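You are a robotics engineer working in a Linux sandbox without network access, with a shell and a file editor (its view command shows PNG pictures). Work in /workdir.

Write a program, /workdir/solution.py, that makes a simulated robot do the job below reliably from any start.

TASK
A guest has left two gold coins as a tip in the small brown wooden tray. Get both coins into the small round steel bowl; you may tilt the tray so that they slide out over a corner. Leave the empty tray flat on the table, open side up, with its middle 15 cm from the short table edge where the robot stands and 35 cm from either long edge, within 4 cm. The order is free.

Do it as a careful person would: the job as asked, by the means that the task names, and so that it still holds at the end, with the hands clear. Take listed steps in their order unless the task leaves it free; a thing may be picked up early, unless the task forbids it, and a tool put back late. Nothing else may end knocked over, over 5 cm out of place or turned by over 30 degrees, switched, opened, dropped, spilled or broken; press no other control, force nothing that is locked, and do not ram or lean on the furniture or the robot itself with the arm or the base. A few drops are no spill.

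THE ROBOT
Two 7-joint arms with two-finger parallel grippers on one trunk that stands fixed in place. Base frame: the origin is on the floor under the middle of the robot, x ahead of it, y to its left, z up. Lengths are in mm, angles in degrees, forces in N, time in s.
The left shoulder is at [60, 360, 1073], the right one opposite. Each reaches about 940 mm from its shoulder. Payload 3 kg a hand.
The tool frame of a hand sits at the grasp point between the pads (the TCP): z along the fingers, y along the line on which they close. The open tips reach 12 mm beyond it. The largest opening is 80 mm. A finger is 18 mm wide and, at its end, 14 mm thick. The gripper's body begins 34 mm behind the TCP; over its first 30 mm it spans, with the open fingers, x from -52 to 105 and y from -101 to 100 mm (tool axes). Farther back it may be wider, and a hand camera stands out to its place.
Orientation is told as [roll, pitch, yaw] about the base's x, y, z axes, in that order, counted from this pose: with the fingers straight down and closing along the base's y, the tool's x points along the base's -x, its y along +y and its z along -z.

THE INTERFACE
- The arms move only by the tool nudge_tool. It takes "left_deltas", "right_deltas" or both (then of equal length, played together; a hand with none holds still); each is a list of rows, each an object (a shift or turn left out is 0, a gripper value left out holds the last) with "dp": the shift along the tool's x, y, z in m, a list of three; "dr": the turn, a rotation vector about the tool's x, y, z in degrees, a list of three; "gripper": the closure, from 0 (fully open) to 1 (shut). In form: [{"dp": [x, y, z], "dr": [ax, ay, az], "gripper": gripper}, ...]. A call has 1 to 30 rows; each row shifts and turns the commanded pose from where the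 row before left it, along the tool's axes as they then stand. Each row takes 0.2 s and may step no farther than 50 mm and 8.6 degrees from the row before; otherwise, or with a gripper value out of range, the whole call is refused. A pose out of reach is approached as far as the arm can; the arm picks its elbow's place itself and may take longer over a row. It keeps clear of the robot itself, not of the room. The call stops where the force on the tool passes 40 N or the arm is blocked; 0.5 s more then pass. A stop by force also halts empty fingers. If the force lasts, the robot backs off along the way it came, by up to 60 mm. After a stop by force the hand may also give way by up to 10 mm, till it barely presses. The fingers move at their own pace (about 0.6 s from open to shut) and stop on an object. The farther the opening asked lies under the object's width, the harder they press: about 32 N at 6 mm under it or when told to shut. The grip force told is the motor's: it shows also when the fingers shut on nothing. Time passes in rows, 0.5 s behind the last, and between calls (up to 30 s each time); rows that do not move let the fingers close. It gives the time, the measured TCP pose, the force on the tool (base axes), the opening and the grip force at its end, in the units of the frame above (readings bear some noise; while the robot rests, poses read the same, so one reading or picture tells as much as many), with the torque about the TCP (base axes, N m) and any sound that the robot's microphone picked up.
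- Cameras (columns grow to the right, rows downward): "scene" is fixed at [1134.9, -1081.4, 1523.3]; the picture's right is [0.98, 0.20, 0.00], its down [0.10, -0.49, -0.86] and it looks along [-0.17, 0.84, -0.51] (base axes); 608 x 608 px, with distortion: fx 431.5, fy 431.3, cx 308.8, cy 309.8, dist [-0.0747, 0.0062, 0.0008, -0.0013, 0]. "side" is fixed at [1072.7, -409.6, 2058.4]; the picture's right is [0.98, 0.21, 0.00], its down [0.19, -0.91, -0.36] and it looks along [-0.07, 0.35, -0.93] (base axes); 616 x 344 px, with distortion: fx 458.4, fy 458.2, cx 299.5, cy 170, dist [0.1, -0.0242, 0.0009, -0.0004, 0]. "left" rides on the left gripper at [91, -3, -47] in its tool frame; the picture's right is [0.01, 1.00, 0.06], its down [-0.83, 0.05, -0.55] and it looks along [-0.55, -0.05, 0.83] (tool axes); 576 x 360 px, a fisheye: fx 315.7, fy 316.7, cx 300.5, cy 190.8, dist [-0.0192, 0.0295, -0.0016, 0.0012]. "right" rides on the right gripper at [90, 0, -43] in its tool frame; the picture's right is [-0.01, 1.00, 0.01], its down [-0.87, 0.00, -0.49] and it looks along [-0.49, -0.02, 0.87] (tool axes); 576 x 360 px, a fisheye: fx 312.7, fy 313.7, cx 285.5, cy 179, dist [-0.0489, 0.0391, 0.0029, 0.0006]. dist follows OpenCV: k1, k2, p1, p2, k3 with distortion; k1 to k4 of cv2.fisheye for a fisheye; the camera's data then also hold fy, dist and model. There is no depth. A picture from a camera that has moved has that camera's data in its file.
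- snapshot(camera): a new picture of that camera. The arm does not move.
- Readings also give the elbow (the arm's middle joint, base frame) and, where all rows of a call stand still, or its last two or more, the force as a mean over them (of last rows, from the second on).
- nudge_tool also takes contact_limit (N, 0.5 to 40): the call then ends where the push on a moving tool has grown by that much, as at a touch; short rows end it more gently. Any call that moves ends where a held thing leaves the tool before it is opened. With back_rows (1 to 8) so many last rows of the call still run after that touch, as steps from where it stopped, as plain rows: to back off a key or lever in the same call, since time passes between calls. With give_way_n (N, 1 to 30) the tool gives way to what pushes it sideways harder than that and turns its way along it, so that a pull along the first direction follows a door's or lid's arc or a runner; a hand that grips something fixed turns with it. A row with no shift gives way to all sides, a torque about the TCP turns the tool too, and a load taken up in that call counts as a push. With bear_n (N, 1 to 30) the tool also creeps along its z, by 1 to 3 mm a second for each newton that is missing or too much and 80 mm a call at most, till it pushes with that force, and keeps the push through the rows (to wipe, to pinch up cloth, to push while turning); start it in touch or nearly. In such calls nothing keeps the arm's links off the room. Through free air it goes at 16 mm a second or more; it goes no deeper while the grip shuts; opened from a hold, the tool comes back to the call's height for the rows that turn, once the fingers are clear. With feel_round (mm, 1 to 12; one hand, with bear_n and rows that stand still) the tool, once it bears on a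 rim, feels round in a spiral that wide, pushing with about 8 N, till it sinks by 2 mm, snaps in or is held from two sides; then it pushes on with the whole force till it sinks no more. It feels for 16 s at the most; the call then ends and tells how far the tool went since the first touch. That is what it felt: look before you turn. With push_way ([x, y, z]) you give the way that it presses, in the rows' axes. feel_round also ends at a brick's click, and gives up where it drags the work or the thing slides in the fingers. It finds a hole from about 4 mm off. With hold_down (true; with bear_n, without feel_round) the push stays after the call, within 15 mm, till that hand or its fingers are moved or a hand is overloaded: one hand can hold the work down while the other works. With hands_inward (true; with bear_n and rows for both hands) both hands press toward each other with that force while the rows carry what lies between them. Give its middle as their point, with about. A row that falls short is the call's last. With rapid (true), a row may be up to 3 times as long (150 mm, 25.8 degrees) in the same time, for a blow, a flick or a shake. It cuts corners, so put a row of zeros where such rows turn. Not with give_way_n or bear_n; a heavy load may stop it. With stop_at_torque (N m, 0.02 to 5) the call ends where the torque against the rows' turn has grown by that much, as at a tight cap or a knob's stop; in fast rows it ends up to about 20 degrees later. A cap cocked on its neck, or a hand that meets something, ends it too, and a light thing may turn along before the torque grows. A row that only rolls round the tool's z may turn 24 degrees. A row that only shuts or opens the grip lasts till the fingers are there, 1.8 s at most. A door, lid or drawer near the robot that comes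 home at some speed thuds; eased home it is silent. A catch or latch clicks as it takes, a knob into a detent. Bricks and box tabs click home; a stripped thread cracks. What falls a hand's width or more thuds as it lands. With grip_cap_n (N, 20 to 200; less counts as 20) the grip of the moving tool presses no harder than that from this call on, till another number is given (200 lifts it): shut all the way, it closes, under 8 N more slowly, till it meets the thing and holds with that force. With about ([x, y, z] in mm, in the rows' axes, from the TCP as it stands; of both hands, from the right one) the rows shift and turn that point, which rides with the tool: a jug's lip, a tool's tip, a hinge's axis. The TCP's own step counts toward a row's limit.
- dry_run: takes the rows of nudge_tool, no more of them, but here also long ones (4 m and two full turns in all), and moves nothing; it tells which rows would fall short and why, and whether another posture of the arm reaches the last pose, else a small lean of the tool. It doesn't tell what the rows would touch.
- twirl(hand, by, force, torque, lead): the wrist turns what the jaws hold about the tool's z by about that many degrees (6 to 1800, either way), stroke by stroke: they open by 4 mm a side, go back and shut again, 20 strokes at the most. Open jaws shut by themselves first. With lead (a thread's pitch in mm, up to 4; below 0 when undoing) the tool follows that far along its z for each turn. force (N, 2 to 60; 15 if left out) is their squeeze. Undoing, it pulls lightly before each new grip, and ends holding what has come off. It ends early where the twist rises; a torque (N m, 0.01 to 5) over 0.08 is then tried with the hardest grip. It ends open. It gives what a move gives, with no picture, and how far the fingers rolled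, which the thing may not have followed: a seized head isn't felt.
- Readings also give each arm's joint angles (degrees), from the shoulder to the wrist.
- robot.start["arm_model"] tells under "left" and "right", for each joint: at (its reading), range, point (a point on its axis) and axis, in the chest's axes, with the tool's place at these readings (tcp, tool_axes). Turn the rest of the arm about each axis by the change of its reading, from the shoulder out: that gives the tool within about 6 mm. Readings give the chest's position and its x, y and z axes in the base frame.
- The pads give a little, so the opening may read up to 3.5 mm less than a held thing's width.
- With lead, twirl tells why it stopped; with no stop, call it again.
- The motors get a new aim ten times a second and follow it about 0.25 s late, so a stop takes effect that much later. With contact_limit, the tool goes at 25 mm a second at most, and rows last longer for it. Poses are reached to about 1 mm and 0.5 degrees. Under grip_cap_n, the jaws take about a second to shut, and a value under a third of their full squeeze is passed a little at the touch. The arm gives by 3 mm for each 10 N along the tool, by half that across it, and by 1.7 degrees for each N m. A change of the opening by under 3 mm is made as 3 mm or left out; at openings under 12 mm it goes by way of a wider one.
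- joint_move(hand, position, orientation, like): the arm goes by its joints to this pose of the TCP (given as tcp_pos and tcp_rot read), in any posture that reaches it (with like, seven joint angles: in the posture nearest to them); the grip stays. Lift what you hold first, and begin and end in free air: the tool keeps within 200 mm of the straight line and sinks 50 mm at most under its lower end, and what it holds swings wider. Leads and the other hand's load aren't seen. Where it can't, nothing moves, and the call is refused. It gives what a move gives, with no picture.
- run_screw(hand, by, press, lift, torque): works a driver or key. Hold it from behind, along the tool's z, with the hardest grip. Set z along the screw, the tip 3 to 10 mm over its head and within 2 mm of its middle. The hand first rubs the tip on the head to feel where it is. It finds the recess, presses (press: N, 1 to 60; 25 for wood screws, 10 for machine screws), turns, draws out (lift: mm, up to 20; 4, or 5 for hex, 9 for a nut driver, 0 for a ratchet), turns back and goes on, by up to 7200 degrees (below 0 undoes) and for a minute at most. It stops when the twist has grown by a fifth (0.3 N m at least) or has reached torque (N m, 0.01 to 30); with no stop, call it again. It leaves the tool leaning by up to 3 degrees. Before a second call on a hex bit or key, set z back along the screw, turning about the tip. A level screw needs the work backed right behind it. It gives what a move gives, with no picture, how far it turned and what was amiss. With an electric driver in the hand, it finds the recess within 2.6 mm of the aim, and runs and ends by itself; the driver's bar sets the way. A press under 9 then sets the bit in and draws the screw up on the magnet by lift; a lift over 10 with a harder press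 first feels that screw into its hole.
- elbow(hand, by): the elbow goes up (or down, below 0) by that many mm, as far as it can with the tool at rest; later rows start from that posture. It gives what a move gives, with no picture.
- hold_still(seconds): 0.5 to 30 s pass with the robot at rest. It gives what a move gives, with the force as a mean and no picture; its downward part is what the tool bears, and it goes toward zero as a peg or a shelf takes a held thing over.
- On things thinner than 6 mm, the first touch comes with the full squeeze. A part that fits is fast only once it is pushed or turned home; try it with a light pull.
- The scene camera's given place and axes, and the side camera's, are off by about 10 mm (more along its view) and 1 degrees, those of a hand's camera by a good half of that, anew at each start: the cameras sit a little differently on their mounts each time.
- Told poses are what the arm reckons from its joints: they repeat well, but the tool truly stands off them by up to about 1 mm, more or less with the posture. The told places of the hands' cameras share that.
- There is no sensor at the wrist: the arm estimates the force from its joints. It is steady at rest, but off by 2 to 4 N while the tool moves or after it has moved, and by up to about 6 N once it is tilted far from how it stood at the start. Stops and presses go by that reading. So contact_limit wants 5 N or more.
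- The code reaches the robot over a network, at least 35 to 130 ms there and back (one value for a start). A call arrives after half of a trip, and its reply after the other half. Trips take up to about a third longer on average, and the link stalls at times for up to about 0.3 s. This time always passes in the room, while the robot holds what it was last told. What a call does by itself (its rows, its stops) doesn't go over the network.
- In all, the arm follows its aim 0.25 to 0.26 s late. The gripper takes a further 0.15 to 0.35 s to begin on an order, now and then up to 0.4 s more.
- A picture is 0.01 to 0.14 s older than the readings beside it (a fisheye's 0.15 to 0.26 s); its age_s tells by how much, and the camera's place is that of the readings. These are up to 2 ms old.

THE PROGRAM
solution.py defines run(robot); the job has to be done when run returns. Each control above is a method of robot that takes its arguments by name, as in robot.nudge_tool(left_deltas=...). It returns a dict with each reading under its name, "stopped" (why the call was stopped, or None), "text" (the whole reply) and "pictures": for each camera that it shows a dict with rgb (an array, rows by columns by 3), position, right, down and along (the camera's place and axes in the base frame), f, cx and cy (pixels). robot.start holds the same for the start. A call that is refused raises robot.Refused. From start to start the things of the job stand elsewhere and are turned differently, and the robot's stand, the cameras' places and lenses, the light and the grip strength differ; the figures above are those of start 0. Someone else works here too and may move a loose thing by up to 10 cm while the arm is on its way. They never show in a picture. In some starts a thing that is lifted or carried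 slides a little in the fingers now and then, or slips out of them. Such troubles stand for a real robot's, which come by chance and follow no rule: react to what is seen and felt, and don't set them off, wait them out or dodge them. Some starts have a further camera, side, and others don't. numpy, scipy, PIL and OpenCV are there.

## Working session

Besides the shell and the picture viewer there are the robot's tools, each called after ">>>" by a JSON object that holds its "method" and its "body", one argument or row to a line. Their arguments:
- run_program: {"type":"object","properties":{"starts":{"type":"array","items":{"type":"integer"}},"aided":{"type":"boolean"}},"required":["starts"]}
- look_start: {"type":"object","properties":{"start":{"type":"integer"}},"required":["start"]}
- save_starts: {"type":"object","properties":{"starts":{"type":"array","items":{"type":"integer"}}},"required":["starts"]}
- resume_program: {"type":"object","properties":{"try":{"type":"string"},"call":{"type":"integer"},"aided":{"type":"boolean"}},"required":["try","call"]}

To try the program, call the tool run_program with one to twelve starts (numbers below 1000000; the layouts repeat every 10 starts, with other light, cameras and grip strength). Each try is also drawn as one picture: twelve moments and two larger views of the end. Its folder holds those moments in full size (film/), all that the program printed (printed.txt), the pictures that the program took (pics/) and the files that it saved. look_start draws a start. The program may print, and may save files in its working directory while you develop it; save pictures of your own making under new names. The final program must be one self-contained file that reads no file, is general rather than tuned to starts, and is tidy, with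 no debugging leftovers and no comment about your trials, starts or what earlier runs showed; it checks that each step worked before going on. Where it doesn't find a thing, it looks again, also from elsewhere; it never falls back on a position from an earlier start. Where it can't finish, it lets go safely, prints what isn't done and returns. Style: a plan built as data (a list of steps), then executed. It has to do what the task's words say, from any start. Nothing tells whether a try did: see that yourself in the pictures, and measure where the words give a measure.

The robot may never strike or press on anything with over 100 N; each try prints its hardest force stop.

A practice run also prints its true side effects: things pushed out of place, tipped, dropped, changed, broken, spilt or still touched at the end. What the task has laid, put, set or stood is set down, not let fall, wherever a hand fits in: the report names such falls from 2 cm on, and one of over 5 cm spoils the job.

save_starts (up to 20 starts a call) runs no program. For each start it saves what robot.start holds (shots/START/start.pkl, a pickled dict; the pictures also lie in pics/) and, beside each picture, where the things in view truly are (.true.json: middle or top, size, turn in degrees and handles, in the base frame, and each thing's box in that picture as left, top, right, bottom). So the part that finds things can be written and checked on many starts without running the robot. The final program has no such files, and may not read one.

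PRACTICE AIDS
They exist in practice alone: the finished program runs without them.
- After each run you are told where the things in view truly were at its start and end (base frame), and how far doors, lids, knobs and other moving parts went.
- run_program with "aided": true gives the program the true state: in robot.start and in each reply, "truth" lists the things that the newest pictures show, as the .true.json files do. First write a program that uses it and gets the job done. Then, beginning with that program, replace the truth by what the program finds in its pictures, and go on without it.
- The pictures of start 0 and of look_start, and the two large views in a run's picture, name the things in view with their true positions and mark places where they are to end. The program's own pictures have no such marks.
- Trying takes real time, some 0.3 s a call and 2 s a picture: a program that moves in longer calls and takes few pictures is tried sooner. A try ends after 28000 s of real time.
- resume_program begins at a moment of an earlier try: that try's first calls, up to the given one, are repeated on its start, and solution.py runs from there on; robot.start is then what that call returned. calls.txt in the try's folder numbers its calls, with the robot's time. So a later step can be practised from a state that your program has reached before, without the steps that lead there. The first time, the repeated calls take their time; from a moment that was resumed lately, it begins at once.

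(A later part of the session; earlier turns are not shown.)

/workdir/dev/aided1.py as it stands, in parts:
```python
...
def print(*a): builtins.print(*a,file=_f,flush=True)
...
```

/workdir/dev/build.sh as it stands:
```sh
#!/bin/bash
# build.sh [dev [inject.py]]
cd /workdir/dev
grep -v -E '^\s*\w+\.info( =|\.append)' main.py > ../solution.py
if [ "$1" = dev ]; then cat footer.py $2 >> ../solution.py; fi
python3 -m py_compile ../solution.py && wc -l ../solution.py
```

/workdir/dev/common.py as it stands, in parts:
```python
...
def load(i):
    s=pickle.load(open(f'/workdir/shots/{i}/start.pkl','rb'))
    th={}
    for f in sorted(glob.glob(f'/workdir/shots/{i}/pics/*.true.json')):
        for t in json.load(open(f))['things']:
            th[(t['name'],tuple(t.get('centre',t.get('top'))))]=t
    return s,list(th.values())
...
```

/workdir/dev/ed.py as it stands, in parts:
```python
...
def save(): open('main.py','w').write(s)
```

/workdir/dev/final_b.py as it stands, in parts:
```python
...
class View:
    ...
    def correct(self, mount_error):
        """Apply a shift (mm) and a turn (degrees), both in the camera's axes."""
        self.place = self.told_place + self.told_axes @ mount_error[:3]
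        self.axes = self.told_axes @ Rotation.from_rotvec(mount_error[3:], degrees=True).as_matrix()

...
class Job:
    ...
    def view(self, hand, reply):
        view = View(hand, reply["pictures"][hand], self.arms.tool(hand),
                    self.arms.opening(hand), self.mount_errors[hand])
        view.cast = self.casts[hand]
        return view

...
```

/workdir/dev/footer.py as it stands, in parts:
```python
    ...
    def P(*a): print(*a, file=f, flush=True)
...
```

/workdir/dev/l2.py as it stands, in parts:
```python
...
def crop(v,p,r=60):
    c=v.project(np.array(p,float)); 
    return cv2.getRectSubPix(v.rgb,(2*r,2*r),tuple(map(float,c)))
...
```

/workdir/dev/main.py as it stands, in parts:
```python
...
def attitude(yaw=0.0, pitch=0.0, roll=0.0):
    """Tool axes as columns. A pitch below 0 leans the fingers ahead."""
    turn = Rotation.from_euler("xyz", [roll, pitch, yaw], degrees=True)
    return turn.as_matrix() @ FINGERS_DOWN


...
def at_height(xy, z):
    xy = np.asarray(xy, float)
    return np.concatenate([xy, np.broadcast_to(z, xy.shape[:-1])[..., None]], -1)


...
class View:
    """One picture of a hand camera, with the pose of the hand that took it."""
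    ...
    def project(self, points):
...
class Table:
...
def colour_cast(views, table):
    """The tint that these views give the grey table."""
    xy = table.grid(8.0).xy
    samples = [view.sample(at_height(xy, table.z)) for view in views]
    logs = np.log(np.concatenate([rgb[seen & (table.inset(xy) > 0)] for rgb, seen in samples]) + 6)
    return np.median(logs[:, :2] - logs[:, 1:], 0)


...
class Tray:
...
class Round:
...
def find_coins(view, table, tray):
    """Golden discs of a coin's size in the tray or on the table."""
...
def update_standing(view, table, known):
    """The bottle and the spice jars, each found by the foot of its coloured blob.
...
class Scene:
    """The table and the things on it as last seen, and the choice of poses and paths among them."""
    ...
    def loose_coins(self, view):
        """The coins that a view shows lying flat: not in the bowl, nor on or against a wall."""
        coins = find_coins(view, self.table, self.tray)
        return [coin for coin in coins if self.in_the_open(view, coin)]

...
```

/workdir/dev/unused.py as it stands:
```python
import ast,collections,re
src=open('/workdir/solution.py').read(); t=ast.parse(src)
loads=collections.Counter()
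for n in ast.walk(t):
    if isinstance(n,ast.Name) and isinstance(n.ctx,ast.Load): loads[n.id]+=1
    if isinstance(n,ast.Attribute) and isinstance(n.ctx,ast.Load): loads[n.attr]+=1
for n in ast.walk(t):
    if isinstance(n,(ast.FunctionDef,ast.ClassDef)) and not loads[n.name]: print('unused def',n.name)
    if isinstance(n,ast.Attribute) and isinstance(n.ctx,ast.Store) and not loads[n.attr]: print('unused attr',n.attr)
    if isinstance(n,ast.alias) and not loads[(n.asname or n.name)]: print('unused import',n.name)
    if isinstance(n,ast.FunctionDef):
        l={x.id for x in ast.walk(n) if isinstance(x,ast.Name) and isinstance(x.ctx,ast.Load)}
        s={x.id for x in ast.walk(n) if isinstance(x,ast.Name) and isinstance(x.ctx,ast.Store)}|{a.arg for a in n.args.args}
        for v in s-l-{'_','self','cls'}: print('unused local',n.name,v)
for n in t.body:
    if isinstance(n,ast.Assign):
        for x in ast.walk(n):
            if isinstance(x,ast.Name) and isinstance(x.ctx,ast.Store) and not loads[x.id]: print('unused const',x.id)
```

>>> {"method": "run_program", "body": {
  "starts": [610540,621651,632762,643873,654984,665095,676106,687217,698328,709439,710543,721658]
}}

```text
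start 610540: the program ran to its end; ended at 108 s after 76 calls; force stops 0; side effects: none; picture: runs/021_start610540/film.png
truly, at the start (base frame, mm): coin middle [698.0, -236.0, 754.0], turned -5.0 degrees; small steel bowl middle [666.0, 103.0, 767.0], turned 5.0 degrees; coin middle [751.0, -240.0, 754.0], turned -5.0 degrees; bill tray middle [725.0, -238.0, 760.0], turned -5.0 degrees; first aisle table top [1069.0, -75.0, 749.0], turned -5.0 degrees; nozzle cap middle [867.0, -107.0, 936.0], turned 33.0 degrees
truly, at the end (base frame, mm): coin middle [667.0, 102.0, 755.0], turned -2.0 degrees; small steel bowl middle [666.0, 102.0, 767.0], turned 5.0 degrees; coin middle [666.0, 100.0, 754.0], turned -1.0 degrees; bill tray middle [625.0, -43.0, 760.0], turned -6.0 degrees; first aisle table top [1069.0, -75.0, 749.0], turned -5.0 degrees
Done: both coins are in the bowl, and the tray lies at its place.

start 621651: the program ran to its end; ended at 109 s after 76 calls; force stops 0; side effects: none; picture: runs/021_start621651/film.png
truly, at the start (base frame, mm): coin middle [686.0, -220.0, 753.0], turned -5.0 degrees; small steel bowl middle [770.0, 4.0, 767.0], turned 13.0 degrees; coin middle [734.0, -224.0, 753.0], turned -5.0 degrees; bill tray middle [710.0, -222.0, 759.0], turned -5.0 degrees; first aisle table top [1054.0, -59.0, 748.0], turned -5.0 degrees; nozzle cap middle [870.0, -27.0, 935.0], turned -11.0 degrees; ketchup bottle middle [870.0, -27.0, 828.0], turned -11.0 degrees
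truly, at the end (base frame, mm): coin middle [768.0, 3.0, 755.0], turned -41.0 degrees; small steel bowl middle [770.0, 4.0, 767.0], turned 13.0 degrees; coin middle [770.0, 4.0, 753.0], turned -40.0 degrees; bill tray middle [609.0, -23.0, 759.0], turned -5.0 degrees; first aisle table top [1054.0, -59.0, 748.0], turned -5.0 degrees
Done: both coins are in the bowl, and the tray lies at its place.

start 632762: the program ran to its end; ended at 117 s after 78 calls; force stops 0; side effects: none; picture: runs/021_start632762/film.png
truly, at the start (base frame, mm): coin middle [718.0, -101.0, 747.0], turned 4.0 degrees; small steel bowl middle [793.0, 219.0, 760.0], turned -64.0 degrees; coin middle [769.0, -98.0, 747.0], turned 4.0 degrees; bill tray middle [743.0, -100.0, 753.0], turned 4.0 degrees; first aisle table top [1061.0, 111.0, 741.0], turned 4.0 degrees; nozzle cap middle [866.0, 45.0, 928.0], turned -14.0 degrees; ketchup bottle middle [866.0, 45.0, 821.0], turned -14.0 degrees
truly, at the end (base frame, mm): coin middle [795.0, 218.0, 748.0], turned 25.0 degrees; small steel bowl middle [793.0, 219.0, 760.0], turned -64.0 degrees; coin middle [792.0, 219.0, 746.0], turned 18.0 degrees; bill tray middle [611.0, 81.0, 753.0], turned 4.0 degrees; first aisle table top [1061.0, 111.0, 741.0], turned 4.0 degrees
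Done: both coins are in the bowl, and the tray lies at its place.

start 643873: the program ran to its end; ended at 120 s after 77 calls; force stops 0; side effects: none; picture: runs/021_start643873/film.png
truly, at the start (base frame, mm): coin middle [671.0, -124.0, 756.0], turned -2.0 degrees; small steel bowl middle [774.0, 136.0, 769.0], turned 163.0 degrees; coin middle [725.0, -126.0, 756.0], turned -2.0 degrees; bill tray middle [698.0, -125.0, 762.0], turned -2.0 degrees; first aisle table top [1034.0, 54.0, 751.0], turned -2.0 degrees; nozzle cap middle [850.0, 24.0, 938.0], turned -63.0 degrees; ketchup bottle middle [850.0, 24.0, 831.0], turned -63.0 degrees; jar cap middle [946.0, 151.0, 824.0], turned 46.0 degrees
truly, at the end (base frame, mm): coin middle [772.0, 137.0, 758.0], turned 6.0 degrees; small steel bowl middle [774.0, 136.0, 769.0], turned 163.0 degrees; coin middle [773.0, 137.0, 756.0], turned 7.0 degrees; bill tray middle [586.0, 67.0, 762.0], turned -3.0 degrees; first aisle table top [1034.0, 54.0, 751.0], turned -2.0 degrees
Done: both coins are in the bowl, and the tray lies at its place.

start 654984: the program ran to its end; ended at 114 s after 77 calls; force stops 0; side effects: none; picture: runs/021_start654984/film.png
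truly, at the start (base frame, mm): coin middle [684.0, -218.0, 743.0], turned -5.0 degrees; small steel bowl middle [775.0, 75.0, 757.0], turned 67.0 degrees; coin middle [732.0, -222.0, 743.0], turned -5.0 degrees; bill tray middle [708.0, -220.0, 749.0], turned -5.0 degrees; first aisle table top [1053.0, -61.0, 738.0], turned -5.0 degrees; nozzle cap middle [884.0, 6.0, 925.0], turned -54.0 degrees; ketchup bottle middle [884.0, 6.0, 818.0], turned -54.0 degrees
truly, at the end (base frame, mm): coin middle [774.0, 73.0, 746.0], turned 21.0 degrees; small steel bowl middle [774.0, 73.0, 757.0], turned 66.0 degrees; coin middle [774.0, 73.0, 744.0], turned 15.0 degrees; bill tray middle [607.0, -20.0, 749.0], turned -5.0 degrees; first aisle table top [1053.0, -61.0, 738.0], turned -5.0 degrees
Done: both coins are in the bowl, and the tray lies at its place.

start 665095: the program ran to its end; ended at 110 s after 78 calls; force stops 0; side effects: none; picture: runs/021_start665095/film.png
truly, at the start (base frame, mm): coin middle [676.0, -76.0, 755.0], turned 5.0 degrees; small steel bowl middle [719.0, 72.0, 769.0], turned -12.0 degrees; coin middle [725.0, -72.0, 755.0], turned 5.0 degrees; bill tray middle [701.0, -74.0, 761.0], turned 5.0 degrees; first aisle table top [1012.0, 145.0, 750.0], turned 5.0 degrees; nozzle cap middle [813.0, 174.0, 937.0], turned 10.0 degrees; ketchup bottle middle [813.0, 174.0, 830.0], turned 10.0 degrees; jar cap middle [895.0, 196.0, 824.0], turned 89.0 degrees; jar cap middle [896.0, 34.0, 824.0], turned 154.0 degrees
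truly, at the end (base frame, mm): coin middle [717.0, 74.0, 757.0], turned -9.0 degrees; small steel bowl middle [718.0, 73.0, 769.0], turned -13.0 degrees; coin middle [717.0, 74.0, 755.0], turned -7.0 degrees; bill tray middle [568.0, 105.0, 761.0], turned 5.0 degrees; nozzle cap middle [813.0, 174.0, 937.0], turned 10.0 degrees
Done: both coins are in the bowl, and the tray lies at its place.

start 676106: the program ran to its end; ended at 119 s after 79 calls; force stops 0; side effects: none; picture: runs/021_start676106/film.png
truly, at the start (base frame, mm): coin middle [640.0, -208.0, 747.0], turned -4.0 degrees; small steel bowl middle [787.0, 61.0, 760.0], turned -103.0 degrees; coin middle [693.0, -211.0, 747.0], turned -4.0 degrees; bill tray middle [666.0, -209.0, 754.0], turned -4.0 degrees; first aisle table top [1008.0, -43.0, 742.0], turned -4.0 degrees; nozzle cap middle [830.0, -49.0, 929.0], turned 7.0 degrees; ketchup bottle middle [830.0, -49.0, 822.0], turned 7.0 degrees
truly, at the end (base frame, mm): coin middle [783.0, 58.0, 749.0], turned -5.0 degrees; small steel bowl middle [784.0, 59.0, 760.0], turned -103.0 degrees; coin middle [785.0, 59.0, 747.0], turned -9.0 degrees; bill tray middle [561.0, -10.0, 754.0], turned -4.0 degrees; first aisle table top [1008.0, -43.0, 742.0], turned -4.0 degrees
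Done: both coins are in the bowl, and the tray lies at its place.

start 687217: the program ran to its end; ended at 114 s after 77 calls; force stops 0; side effects: none; picture: runs/021_start687217/film.png
truly, at the start (base frame, mm): coin middle [723.0, -105.0, 751.0], turned 2.0 degrees; small steel bowl middle [662.0, 209.0, 765.0], turned -20.0 degrees; coin middle [772.0, -103.0, 751.0], turned 2.0 degrees; bill tray middle [747.0, -104.0, 757.0], turned 2.0 degrees; first aisle table top [1070.0, 99.0, 746.0], turned 2.0 degrees; nozzle cap middle [860.0, 135.0, 933.0], turned -31.0 degrees; ketchup bottle middle [860.0, 135.0, 826.0], turned -31.0 degrees; jar cap middle [971.0, 182.0, 820.0], turned 95.0 degrees; chilli flakes jar middle [971.0, 182.0, 777.0], turned 95.0 degrees; jar cap middle [967.0, 17.0, 820.0], turned 142.0 degrees
truly, at the end (base frame, mm): coin middle [660.0, 207.0, 753.0], turned 13.0 degrees; small steel bowl middle [661.0, 208.0, 765.0], turned -19.0 degrees; coin middle [660.0, 207.0, 751.0], turned 11.0 degrees; bill tray middle [627.0, 92.0, 757.0], turned 2.0 degrees; first aisle table top [1070.0, 99.0, 746.0], turned 2.0 degrees
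Done: both coins are in the bowl, and the tray lies at its place.

start 698328: the program ran to its end; ended at 112 s after 77 calls; force stops 0; side effects: none; picture: runs/021_start698328/film.png
truly, at the start (base frame, mm): coin middle [695.0, -124.0, 756.0], turned 1.0 degrees; small steel bowl middle [771.0, 88.0, 769.0], turned 125.0 degrees; coin middle [749.0, -123.0, 756.0], turned 1.0 degrees; bill tray middle [722.0, -123.0, 762.0], turned 1.0 degrees; first aisle table top [1049.0, 71.0, 750.0], turned 1.0 degrees; nozzle cap middle [886.0, 22.0, 937.0], turned -13.0 degrees
truly, at the end (base frame, mm): coin middle [770.0, 86.0, 757.0], turned 12.0 degrees; small steel bowl middle [771.0, 88.0, 769.0], turned 125.0 degrees; coin middle [769.0, 89.0, 755.0], turned 5.0 degrees; bill tray middle [601.0, 68.0, 762.0], turned 1.0 degrees; first aisle table top [1049.0, 71.0, 750.0], turned 1.0 degrees
Done: both coins are in the bowl, and the tray lies at its place.

start 709439: the program ran to its end; ended at 118 s after 78 calls; force stops 0; side effects: none; picture: runs/021_start709439/film.png
truly, at the start (base frame, mm): coin middle [714.0, -122.0, 746.0], turned 0.0 degrees; small steel bowl middle [800.0, -12.0, 759.0], turned 108.0 degrees; coin middle [765.0, -122.0, 746.0], turned 0.0 degrees; bill tray middle [739.0, -122.0, 752.0], turned 0.0 degrees; first aisle table top [1069.0, 68.0, 741.0], turned 0.0 degrees; nozzle cap middle [907.0, 40.0, 928.0], turned -28.0 degrees
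truly, at the end (base frame, mm): coin middle [794.0, -10.0, 748.0], turned -15.0 degrees; small steel bowl middle [798.0, -9.0, 759.0], turned 106.0 degrees; coin middle [798.0, -10.0, 746.0], turned -12.0 degrees; bill tray middle [620.0, 68.0, 752.0], turned 0.0 degrees; first aisle table top [1069.0, 68.0, 741.0], turned 0.0 degrees
Done: both coins are in the bowl, and the tray lies at its place.

start 710543: the program ran to its end; ended at 116 s after 78 calls; force stops 0; side effects: none; picture: runs/021_start710543/film.png
truly, at the start (base frame, mm): coin middle [671.0, -124.0, 756.0], turned -2.0 degrees; small steel bowl middle [774.0, 136.0, 769.0], turned 163.0 degrees; coin middle [725.0, -126.0, 756.0], turned -2.0 degrees; bill tray middle [698.0, -125.0, 762.0], turned -2.0 degrees; first aisle table top [1034.0, 54.0, 751.0], turned -2.0 degrees; nozzle cap middle [850.0, 24.0, 938.0], turned -63.0 degrees; ketchup bottle middle [850.0, 24.0, 831.0], turned -63.0 degrees
truly, at the end (base frame, mm): coin middle [775.0, 137.0, 758.0], turned 2.0 degrees; small steel bowl middle [774.0, 137.0, 769.0], turned 163.0 degrees; coin middle [773.0, 136.0, 756.0], turned -9.0 degrees; bill tray middle [586.0, 69.0, 762.0], turned -2.0 degrees; first aisle table top [1034.0, 54.0, 751.0], turned -2.0 degrees
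Done: both coins are in the bowl, and the tray lies at its place.

start 721658: the program ran to its end; ended at 113 s after 77 calls; force stops 0; side effects: none; picture: runs/021_start721658/film.png
truly, at the start (base frame, mm): coin middle [695.0, -124.0, 756.0], turned 1.0 degrees; small steel bowl middle [771.0, 88.0, 769.0], turned 125.0 degrees; coin middle [749.0, -123.0, 756.0], turned 1.0 degrees; bill tray middle [722.0, -123.0, 762.0], turned 1.0 degrees; nozzle cap middle [886.0, 22.0, 937.0], turned -13.0 degrees
truly, at the end (base frame, mm): coin middle [769.0, 88.0, 757.0], turned 11.0 degrees; small steel bowl middle [771.0, 88.0, 769.0], turned 125.0 degrees; coin middle [770.0, 88.0, 755.0], turned 10.0 degrees; bill tray middle [599.0, 65.0, 762.0], turned 1.0 degrees; first aisle table top [1049.0, 71.0, 750.0], turned 1.0 degrees
Done: both coins are in the bowl, and the tray lies at its place.
```

```bash
cd /workdir/dev && python3 - <<'EOF'
import glob,numpy as np
from PIL import Image
a=[f for f in sorted(glob.glob('../runs/020_start455865/pics/*.png'))]
b=[f for f in sorted(glob.glob('../runs/020_start433643/pics/*.png'))]
print(len(a),[x.split('/')[-1] for x in a[-9:]],len(b),[x.split('/')[-1] for x in b[-12:]])
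fs=[a[-7],a[-6],a[-3]]+b[-9:-6]+[b[-6]]
W=Image.new('RGB',(576*2,360*4))
for i,f in enumerate(fs): W.paste(Image.open(f),(576*(i%2),360*(i//2)))
W.save('m.png')
EOF
```

```text
70 ['202_right.png', '205_right.png', '207_right.png', '209_right.png', '211_right.png', '213_right.png', '217_left.png', '221_right.png', '228_left.png'] 34 ['062_left.png', '064_left.png', '073_left.png', '081_left.png', '083_left.png', '086_left.png', '088_left.png', '092_left.png', '094_left.png', '097_left.png', '100_left.png', '103_left.png']
```

View /workdir/dev/m.png

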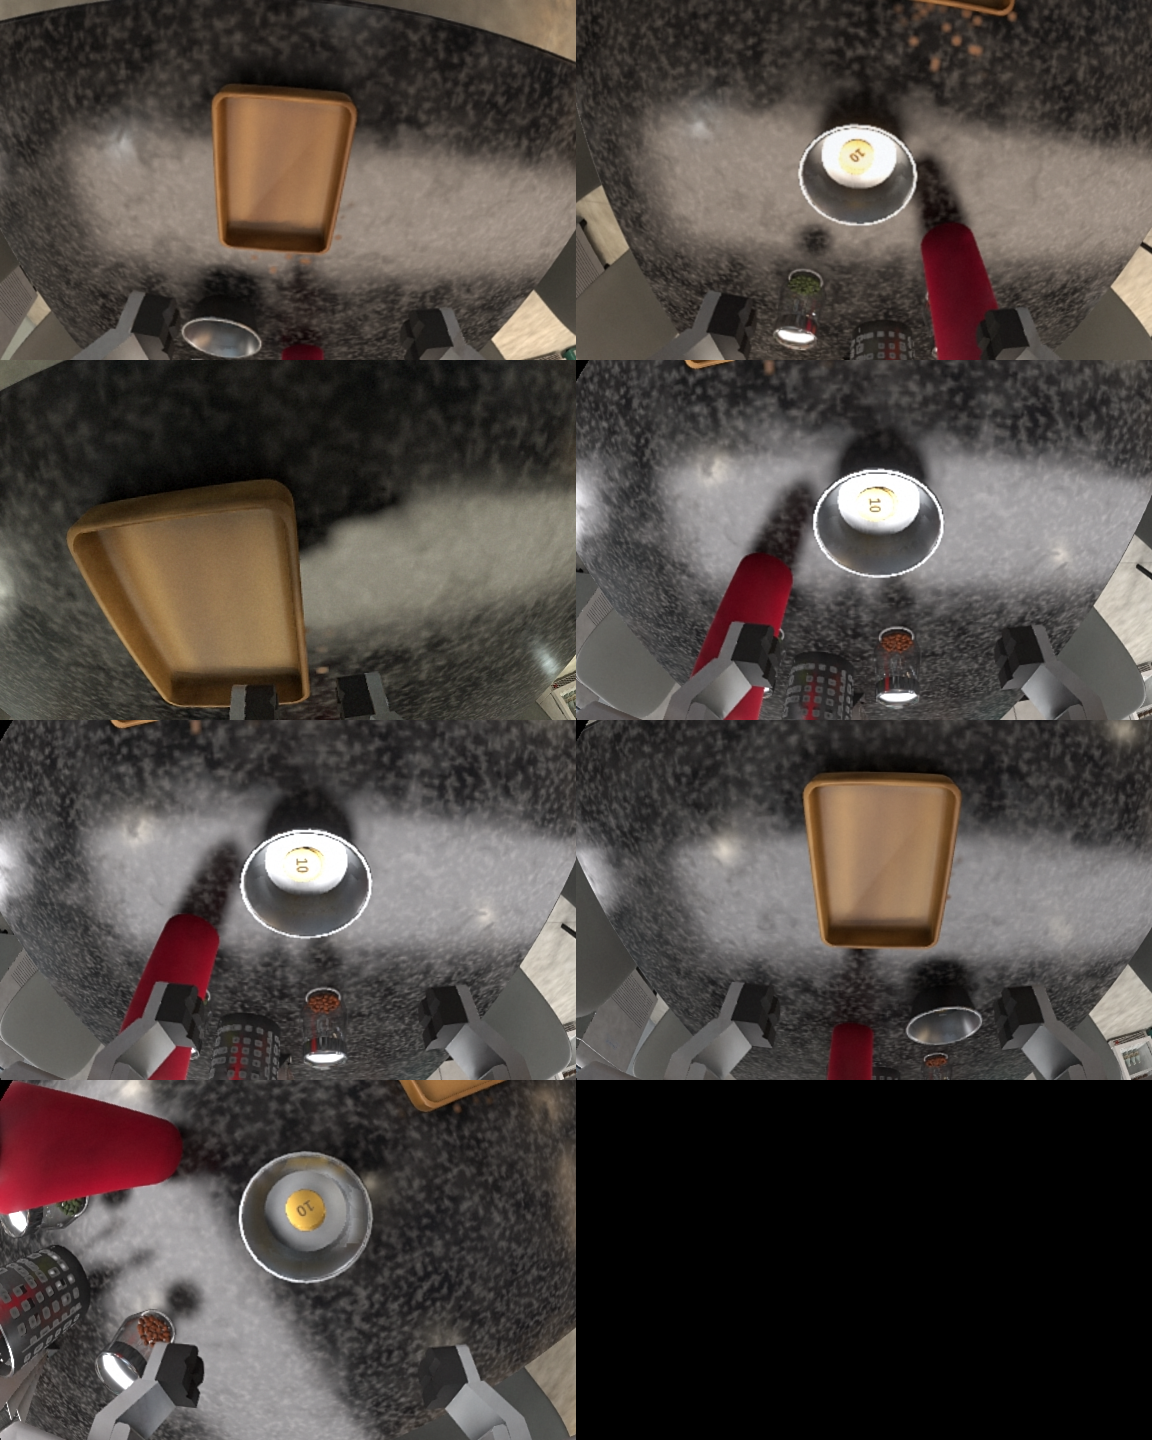

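```bash
cd /workdir/dev && python3 - <<'EOF'
import glob,json,numpy as np
from PIL import Image
from main import *
f='../runs/020_start433643/pics/083_left'
j=json.load(open(f+'.json')); print({k:v for k,v in j.items()})
pic=dict(j); pic['rgb']=np.array(Image.open(f+'.png').convert('RGB'))
try:
    v=View('left',pic,(np.array([748,139,903.]),attitude(-2)),80,np.zeros(6))
    t=Table(np.array([434.,75]),-2,751); v.cast=colour_cast([v],t)
    cs=find_coins(v,t,Tray(np.array([587.,68]),-2,np.array([140,96.])))
    for c,vote,share,_,ok in find_coins.info: print(c.xy.round(),round(c.radius,1),round(vote,2),round(share,2),ok,v.project(at_height(c.xy,753.)).round())
except Exception as e: print('err',repr(e))
W=Image.new('RGB',(1200,400))
for i,n in enumerate(('202_right','205_right','209_right')):
    im=Image.open(f'../runs/020_start455865/pics/{n}.png'); W.paste(im.crop((215,100,345,230)).resize((400,400),Image.BICUBIC),(400*i,0))
W.save('m.png')
EOF
```

```text
{'position': [655.6, 137.8, 947.5], 'right': [0.047, 0.9979, -0.044], 'down': [0.7828, -0.0094, 0.6222], 'along': [0.6204, -0.0636, -0.7817], 'f': 306.7, 'cx': 295.3, 'cy': 189.1, 'fy': 307.6, 'dist': [-0.0515, 0.0319, 0.0002, 0.0013], 'model': 'fisheye', 'age_s': 0.247}
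[757. 151.] 12.7 0.48 0.33 False [333. 130.]
[773. 140.] 19.7 0.47 0.43 False [318. 150.]
[772. 119.] 17.5 0.47 0.25 False [289. 149.]
[760. 121.] 19.8 0.45 0.25 False [291. 135.]
[749. 127.] 9.9 0.44 0.36 False [299. 121.]
[752. 145.] 11.2 0.42 0.26 False [324. 124.]
[762. 111.] 16.3 0.4 0.29 False [277. 138.]
[770. 130.] 14.5 0.38 0.46 False [303. 146.]
```

View /workdir/dev/m.png

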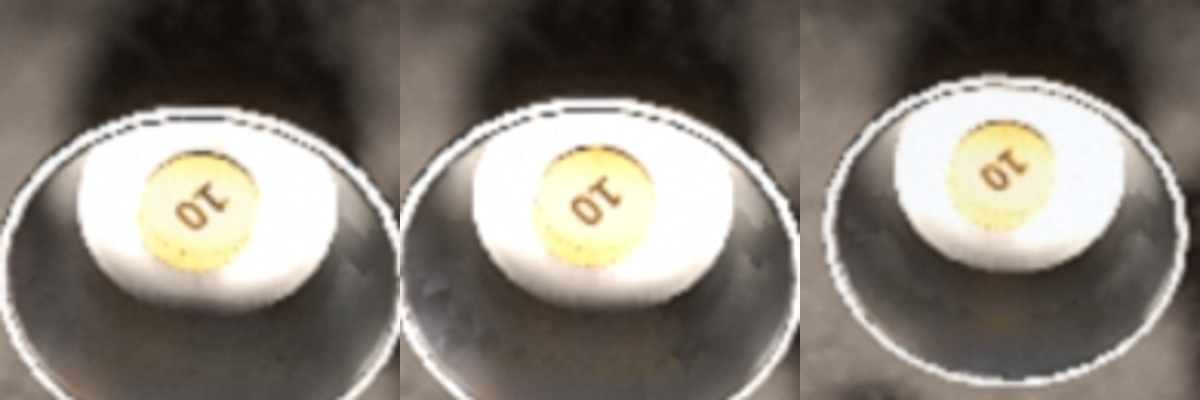

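```bash
cd /workdir/dev && cat > t_fp.py <<'EOF'
import glob,json,numpy as np
from PIL import Image
from main import *
t=Table(np.array([434.,75]),-2,751); standing=[]
for n in ('083','086','088'):
    f=f'../runs/020_start433643/pics/{n}_left'
    pic=json.load(open(f+'.json')); pic['rgb']=np.array(Image.open(f+'.png').convert('RGB'))
    v=View('left',pic,(np.array([748,139,2903.]),attitude(-2)),80,np.zeros(6)); v.unhidden=lambda: np.ones((360,576),np.uint8)
    v.cast=colour_cast([v],t); standing=update_standing(v,t,standing)
    sc=Scene(None,t,Tray(np.array([587.,68]),-2,np.array([140,96.])),Round(np.array([773,135.]),42,37)); sc.standing=standing
    print(n,[(s.xy.round(),s.height) for s in standing])
    for c in sc.loose_coins(v): print('  loose',c.xy.round(),round(c.radius,1),v.project(at_height(c.xy,753.)).round())
EOF
python3 t_fp.py
```

```text
083 [(array([842.,  23.]), 215.0), (array([940., 147.]), 88.0)]
086 [(array([842.,  23.]), 215.0), (array([930., 145.]), 88.0)]
088 [(array([842.,  23.]), 215.0), (array([930., 145.]), 88.0), (array([948., 145.]), 88.0)]
```

```bash
cd /workdir/dev && cat >> t_fp.py <<'EOF'
    for c,vote,share,_,ok in find_coins.info: print('    ',c.xy.round(),round(c.radius,1),round(vote,2),round(share,2),ok,v.project(at_height(c.xy,753.)).round())
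    rng=np.random.default_rng(0)
    for k in range(25):
        v.correct(rng.normal(size=6)*[3,3,5,.5,.5,.5])
        for c in sc.loose_coins(v): print('  jitter',c.xy.round(),round(c.radius,1),v.project(at_height(c.xy,753.)).round())
EOF
python3 t_fp.py
```

```text
083 [(array([842.,  23.]), 215.0), (array([940., 147.]), 88.0)]
     [757. 151.] 12.7 0.48 0.33 False [333. 130.]
     [773. 140.] 19.7 0.47 0.43 False [318. 150.]
     [772. 119.] 17.5 0.47 0.25 False [289. 149.]
     [760. 121.] 19.8 0.45 0.25 False [291. 135.]
     [749. 127.] 9.9 0.44 0.36 False [299. 121.]
     [752. 145.] 11.2 0.42 0.26 False [324. 124.]
     [762. 111.] 16.3 0.4 0.29 False [277. 138.]
     [770. 130.] 14.5 0.38 0.46 False [303. 146.]
086 [(array([842.,  23.]), 215.0), (array([930., 145.]), 88.0)]
     [748. 401.] 17.7 0.51 0.35 False [548. 257.]
     [821. 409.] 29.7 0.4 0.26 False [529. 287.]
     [ 584. -268.] 13.5 0.37 0.0 False [ 19. 165.]
     [659.  51.] 11.0 0.36 0.22 False [291. 220.]
088 [(array([842.,  23.]), 215.0), (array([930., 145.]), 88.0), (array([948., 145.]), 88.0)]
     [773. 127.] 14.4 1.0 0.93 True [305. 130.]
     [1031.  -43.] 11.2 0.79 0.32 False [ 23. 139.]
     [1035.  146.] 11.5 0.57 0.38 False [109. 281.]
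     [785. 129.] 15.0 0.5 0.35 False [292. 140.]
     [783. 117.] 15.8 0.44 0.4 False [286. 126.]
     [841. -40.] 13.5 0.42 0.22 False [129.  14.]
     [1033.  160.] 23.0 0.42 0.39 False [118. 289.]
     [1040.  170.] 14.1 0.41 0.47 False [121. 298.]
```

```bash
cd /workdir/dev && cat > inj_see.py <<'EOF'

def inject(P, th):
    lc = Scene.loose_coins
    def shown(s, view):
        r = lc(s, view); P('   coins', [(c.xy, round(c.radius, 1), view.project(at_height(c.xy, s.table.z + c.height))) for c in r]); return r
    Scene.loose_coins = shown
EOF
./build.sh dev inj_see.py; tail -22 ../runs/020_start433643/calls.txt | tr '\n' ';'
```

```text
1518 ../solution.py
64 100.3 s nudge_tool;65 101.8 s nudge_tool;66 101.9 s snapshot;67 103.2 s nudge_tool;68 103.5 s snapshot;69 106.2 s nudge_tool;70 106.3 s snapshot;71 109.5 s nudge_tool;72 109.7 s snapshot;73 114.2 s nudge_tool;74 115.6 s nudge_tool;75 115.8 s snapshot;76 118.4 s nudge_tool;77 118.5 s snapshot;78 121.6 s nudge_tool;79 121.7 s snapshot;80 124.0 s nudge_tool;81 126.4 s nudge_tool;82 126.5 s snapshot;83 128.6 s nudge_tool;84 128.8 s snapshot;85 131.7 s nudge_tool;
```

>>> {"method": "run_program", "body": {
  "starts": [433643],
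  "aided": true
}}

```text
start 433643: the program ran to its end; ended at 117 s after 77 calls; force stops 0; side effects: none; picture: runs/022_start433643/film.png
truly, at the start (base frame, mm): coin middle [671.0, -124.0, 756.0], turned -2.0 degrees; small steel bowl middle [774.0, 136.0, 769.0], turned 163.0 degrees; coin middle [725.0, -126.0, 756.0], turned -2.0 degrees; bill tray middle [698.0, -125.0, 762.0], turned -2.0 degrees; first aisle table top [1034.0, 54.0, 751.0], turned -2.0 degrees; nozzle cap middle [850.0, 24.0, 938.0], turned -63.0 degrees; ketchup bottle middle [850.0, 24.0, 831.0], turned -63.0 degrees
truly, at the end (base frame, mm): coin middle [773.0, 137.0, 758.0], turned 35.0 degrees; small steel bowl middle [774.0, 136.0, 769.0], turned 163.0 degrees; coin middle [771.0, 137.0, 756.0], turned 9.0 degrees; bill tray middle [591.0, 68.0, 762.0], turned -2.0 degrees; first aisle table top [1034.0, 54.0, 751.0], turned -2.0 degrees
Done: both coins are in the bowl, and the tray lies at its place.
goal [585.4  68. ] z 750.0 cpu 15 pics 29
```

```bash
cd /workdir/runs && grep -B1 "coins \[(" 022_start433643/trace.txt | cut -c1-220
```

```text
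   see 16 (array([589.9,  68.9]), -2, array([141.9,  96.4])) [772.7 136.5] [(215, 849, 26), (88, 952, 151), (88, 945, 0), (88, 962, -4)]
   coins [(array([569. ,  81.2]), np.float64(14.2), array([323.5, 119.1])), (array([622.6,  73.2]), np.float64(14.4), array([313. , 180.3]))]
35 fill_bowl/transfer/take_coin/travel/go l 52.6 [623.0, 73.5, 811.7] [0.2, -39.9] Fz -0.6 w 37.4 
   coins [(array([623.5,  72.4]), np.float64(14.4), array([309.9, 199.1])), (array([569. ,  80.2]), np.float64(14.1), array([233.4, 100.5]))]
--
   see 20 (array([590. ,  68.5]), -2, array([141.5,  96.5])) [773.1 136.6] [(215, 849, 26), (88, 952, 151), (88, 945, 0), (88, 962, -4)]
   coins [(array([569.,  81.]), np.float64(14.3), array([320. , 118.9]))]
52 fill_bowl/transfer/take_coin/travel/go l 78.9 [569.1, 81.3, 811.5] [-0.1, -59.9] Fz -0.8 w 37.4 
   coins [(array([569.4,  80. ]), np.float64(14.1), array([309.8, 199.7]))]
```

```bash
cd /workdir/dev && ./build.sh && cmp ../solution.py final_b.py && echo SAME && wc -l ../solution.py && python unused.py 2>&1 | tail -5; grep -n -i "inj_\|truth\|open(\|imwrite\|\.save(\|pickle" ../solution.py
```

```text
1469 ../solution.py
SAME
1469 ../solution.py
unused def __init__
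unused def __init__
unused def __init__
unused def __init__
unused def __init__
791:    def in_the_open(self, view, coin):
802:        return [coin for coin in coins if self.in_the_open(view, coin)]
1249:            if cost < IMPOSSIBLE and scene.in_the_open(view, coin):
1326:        self.confirm(near or not scene.in_the_open(view, coin), "coin", coin.xy)
```

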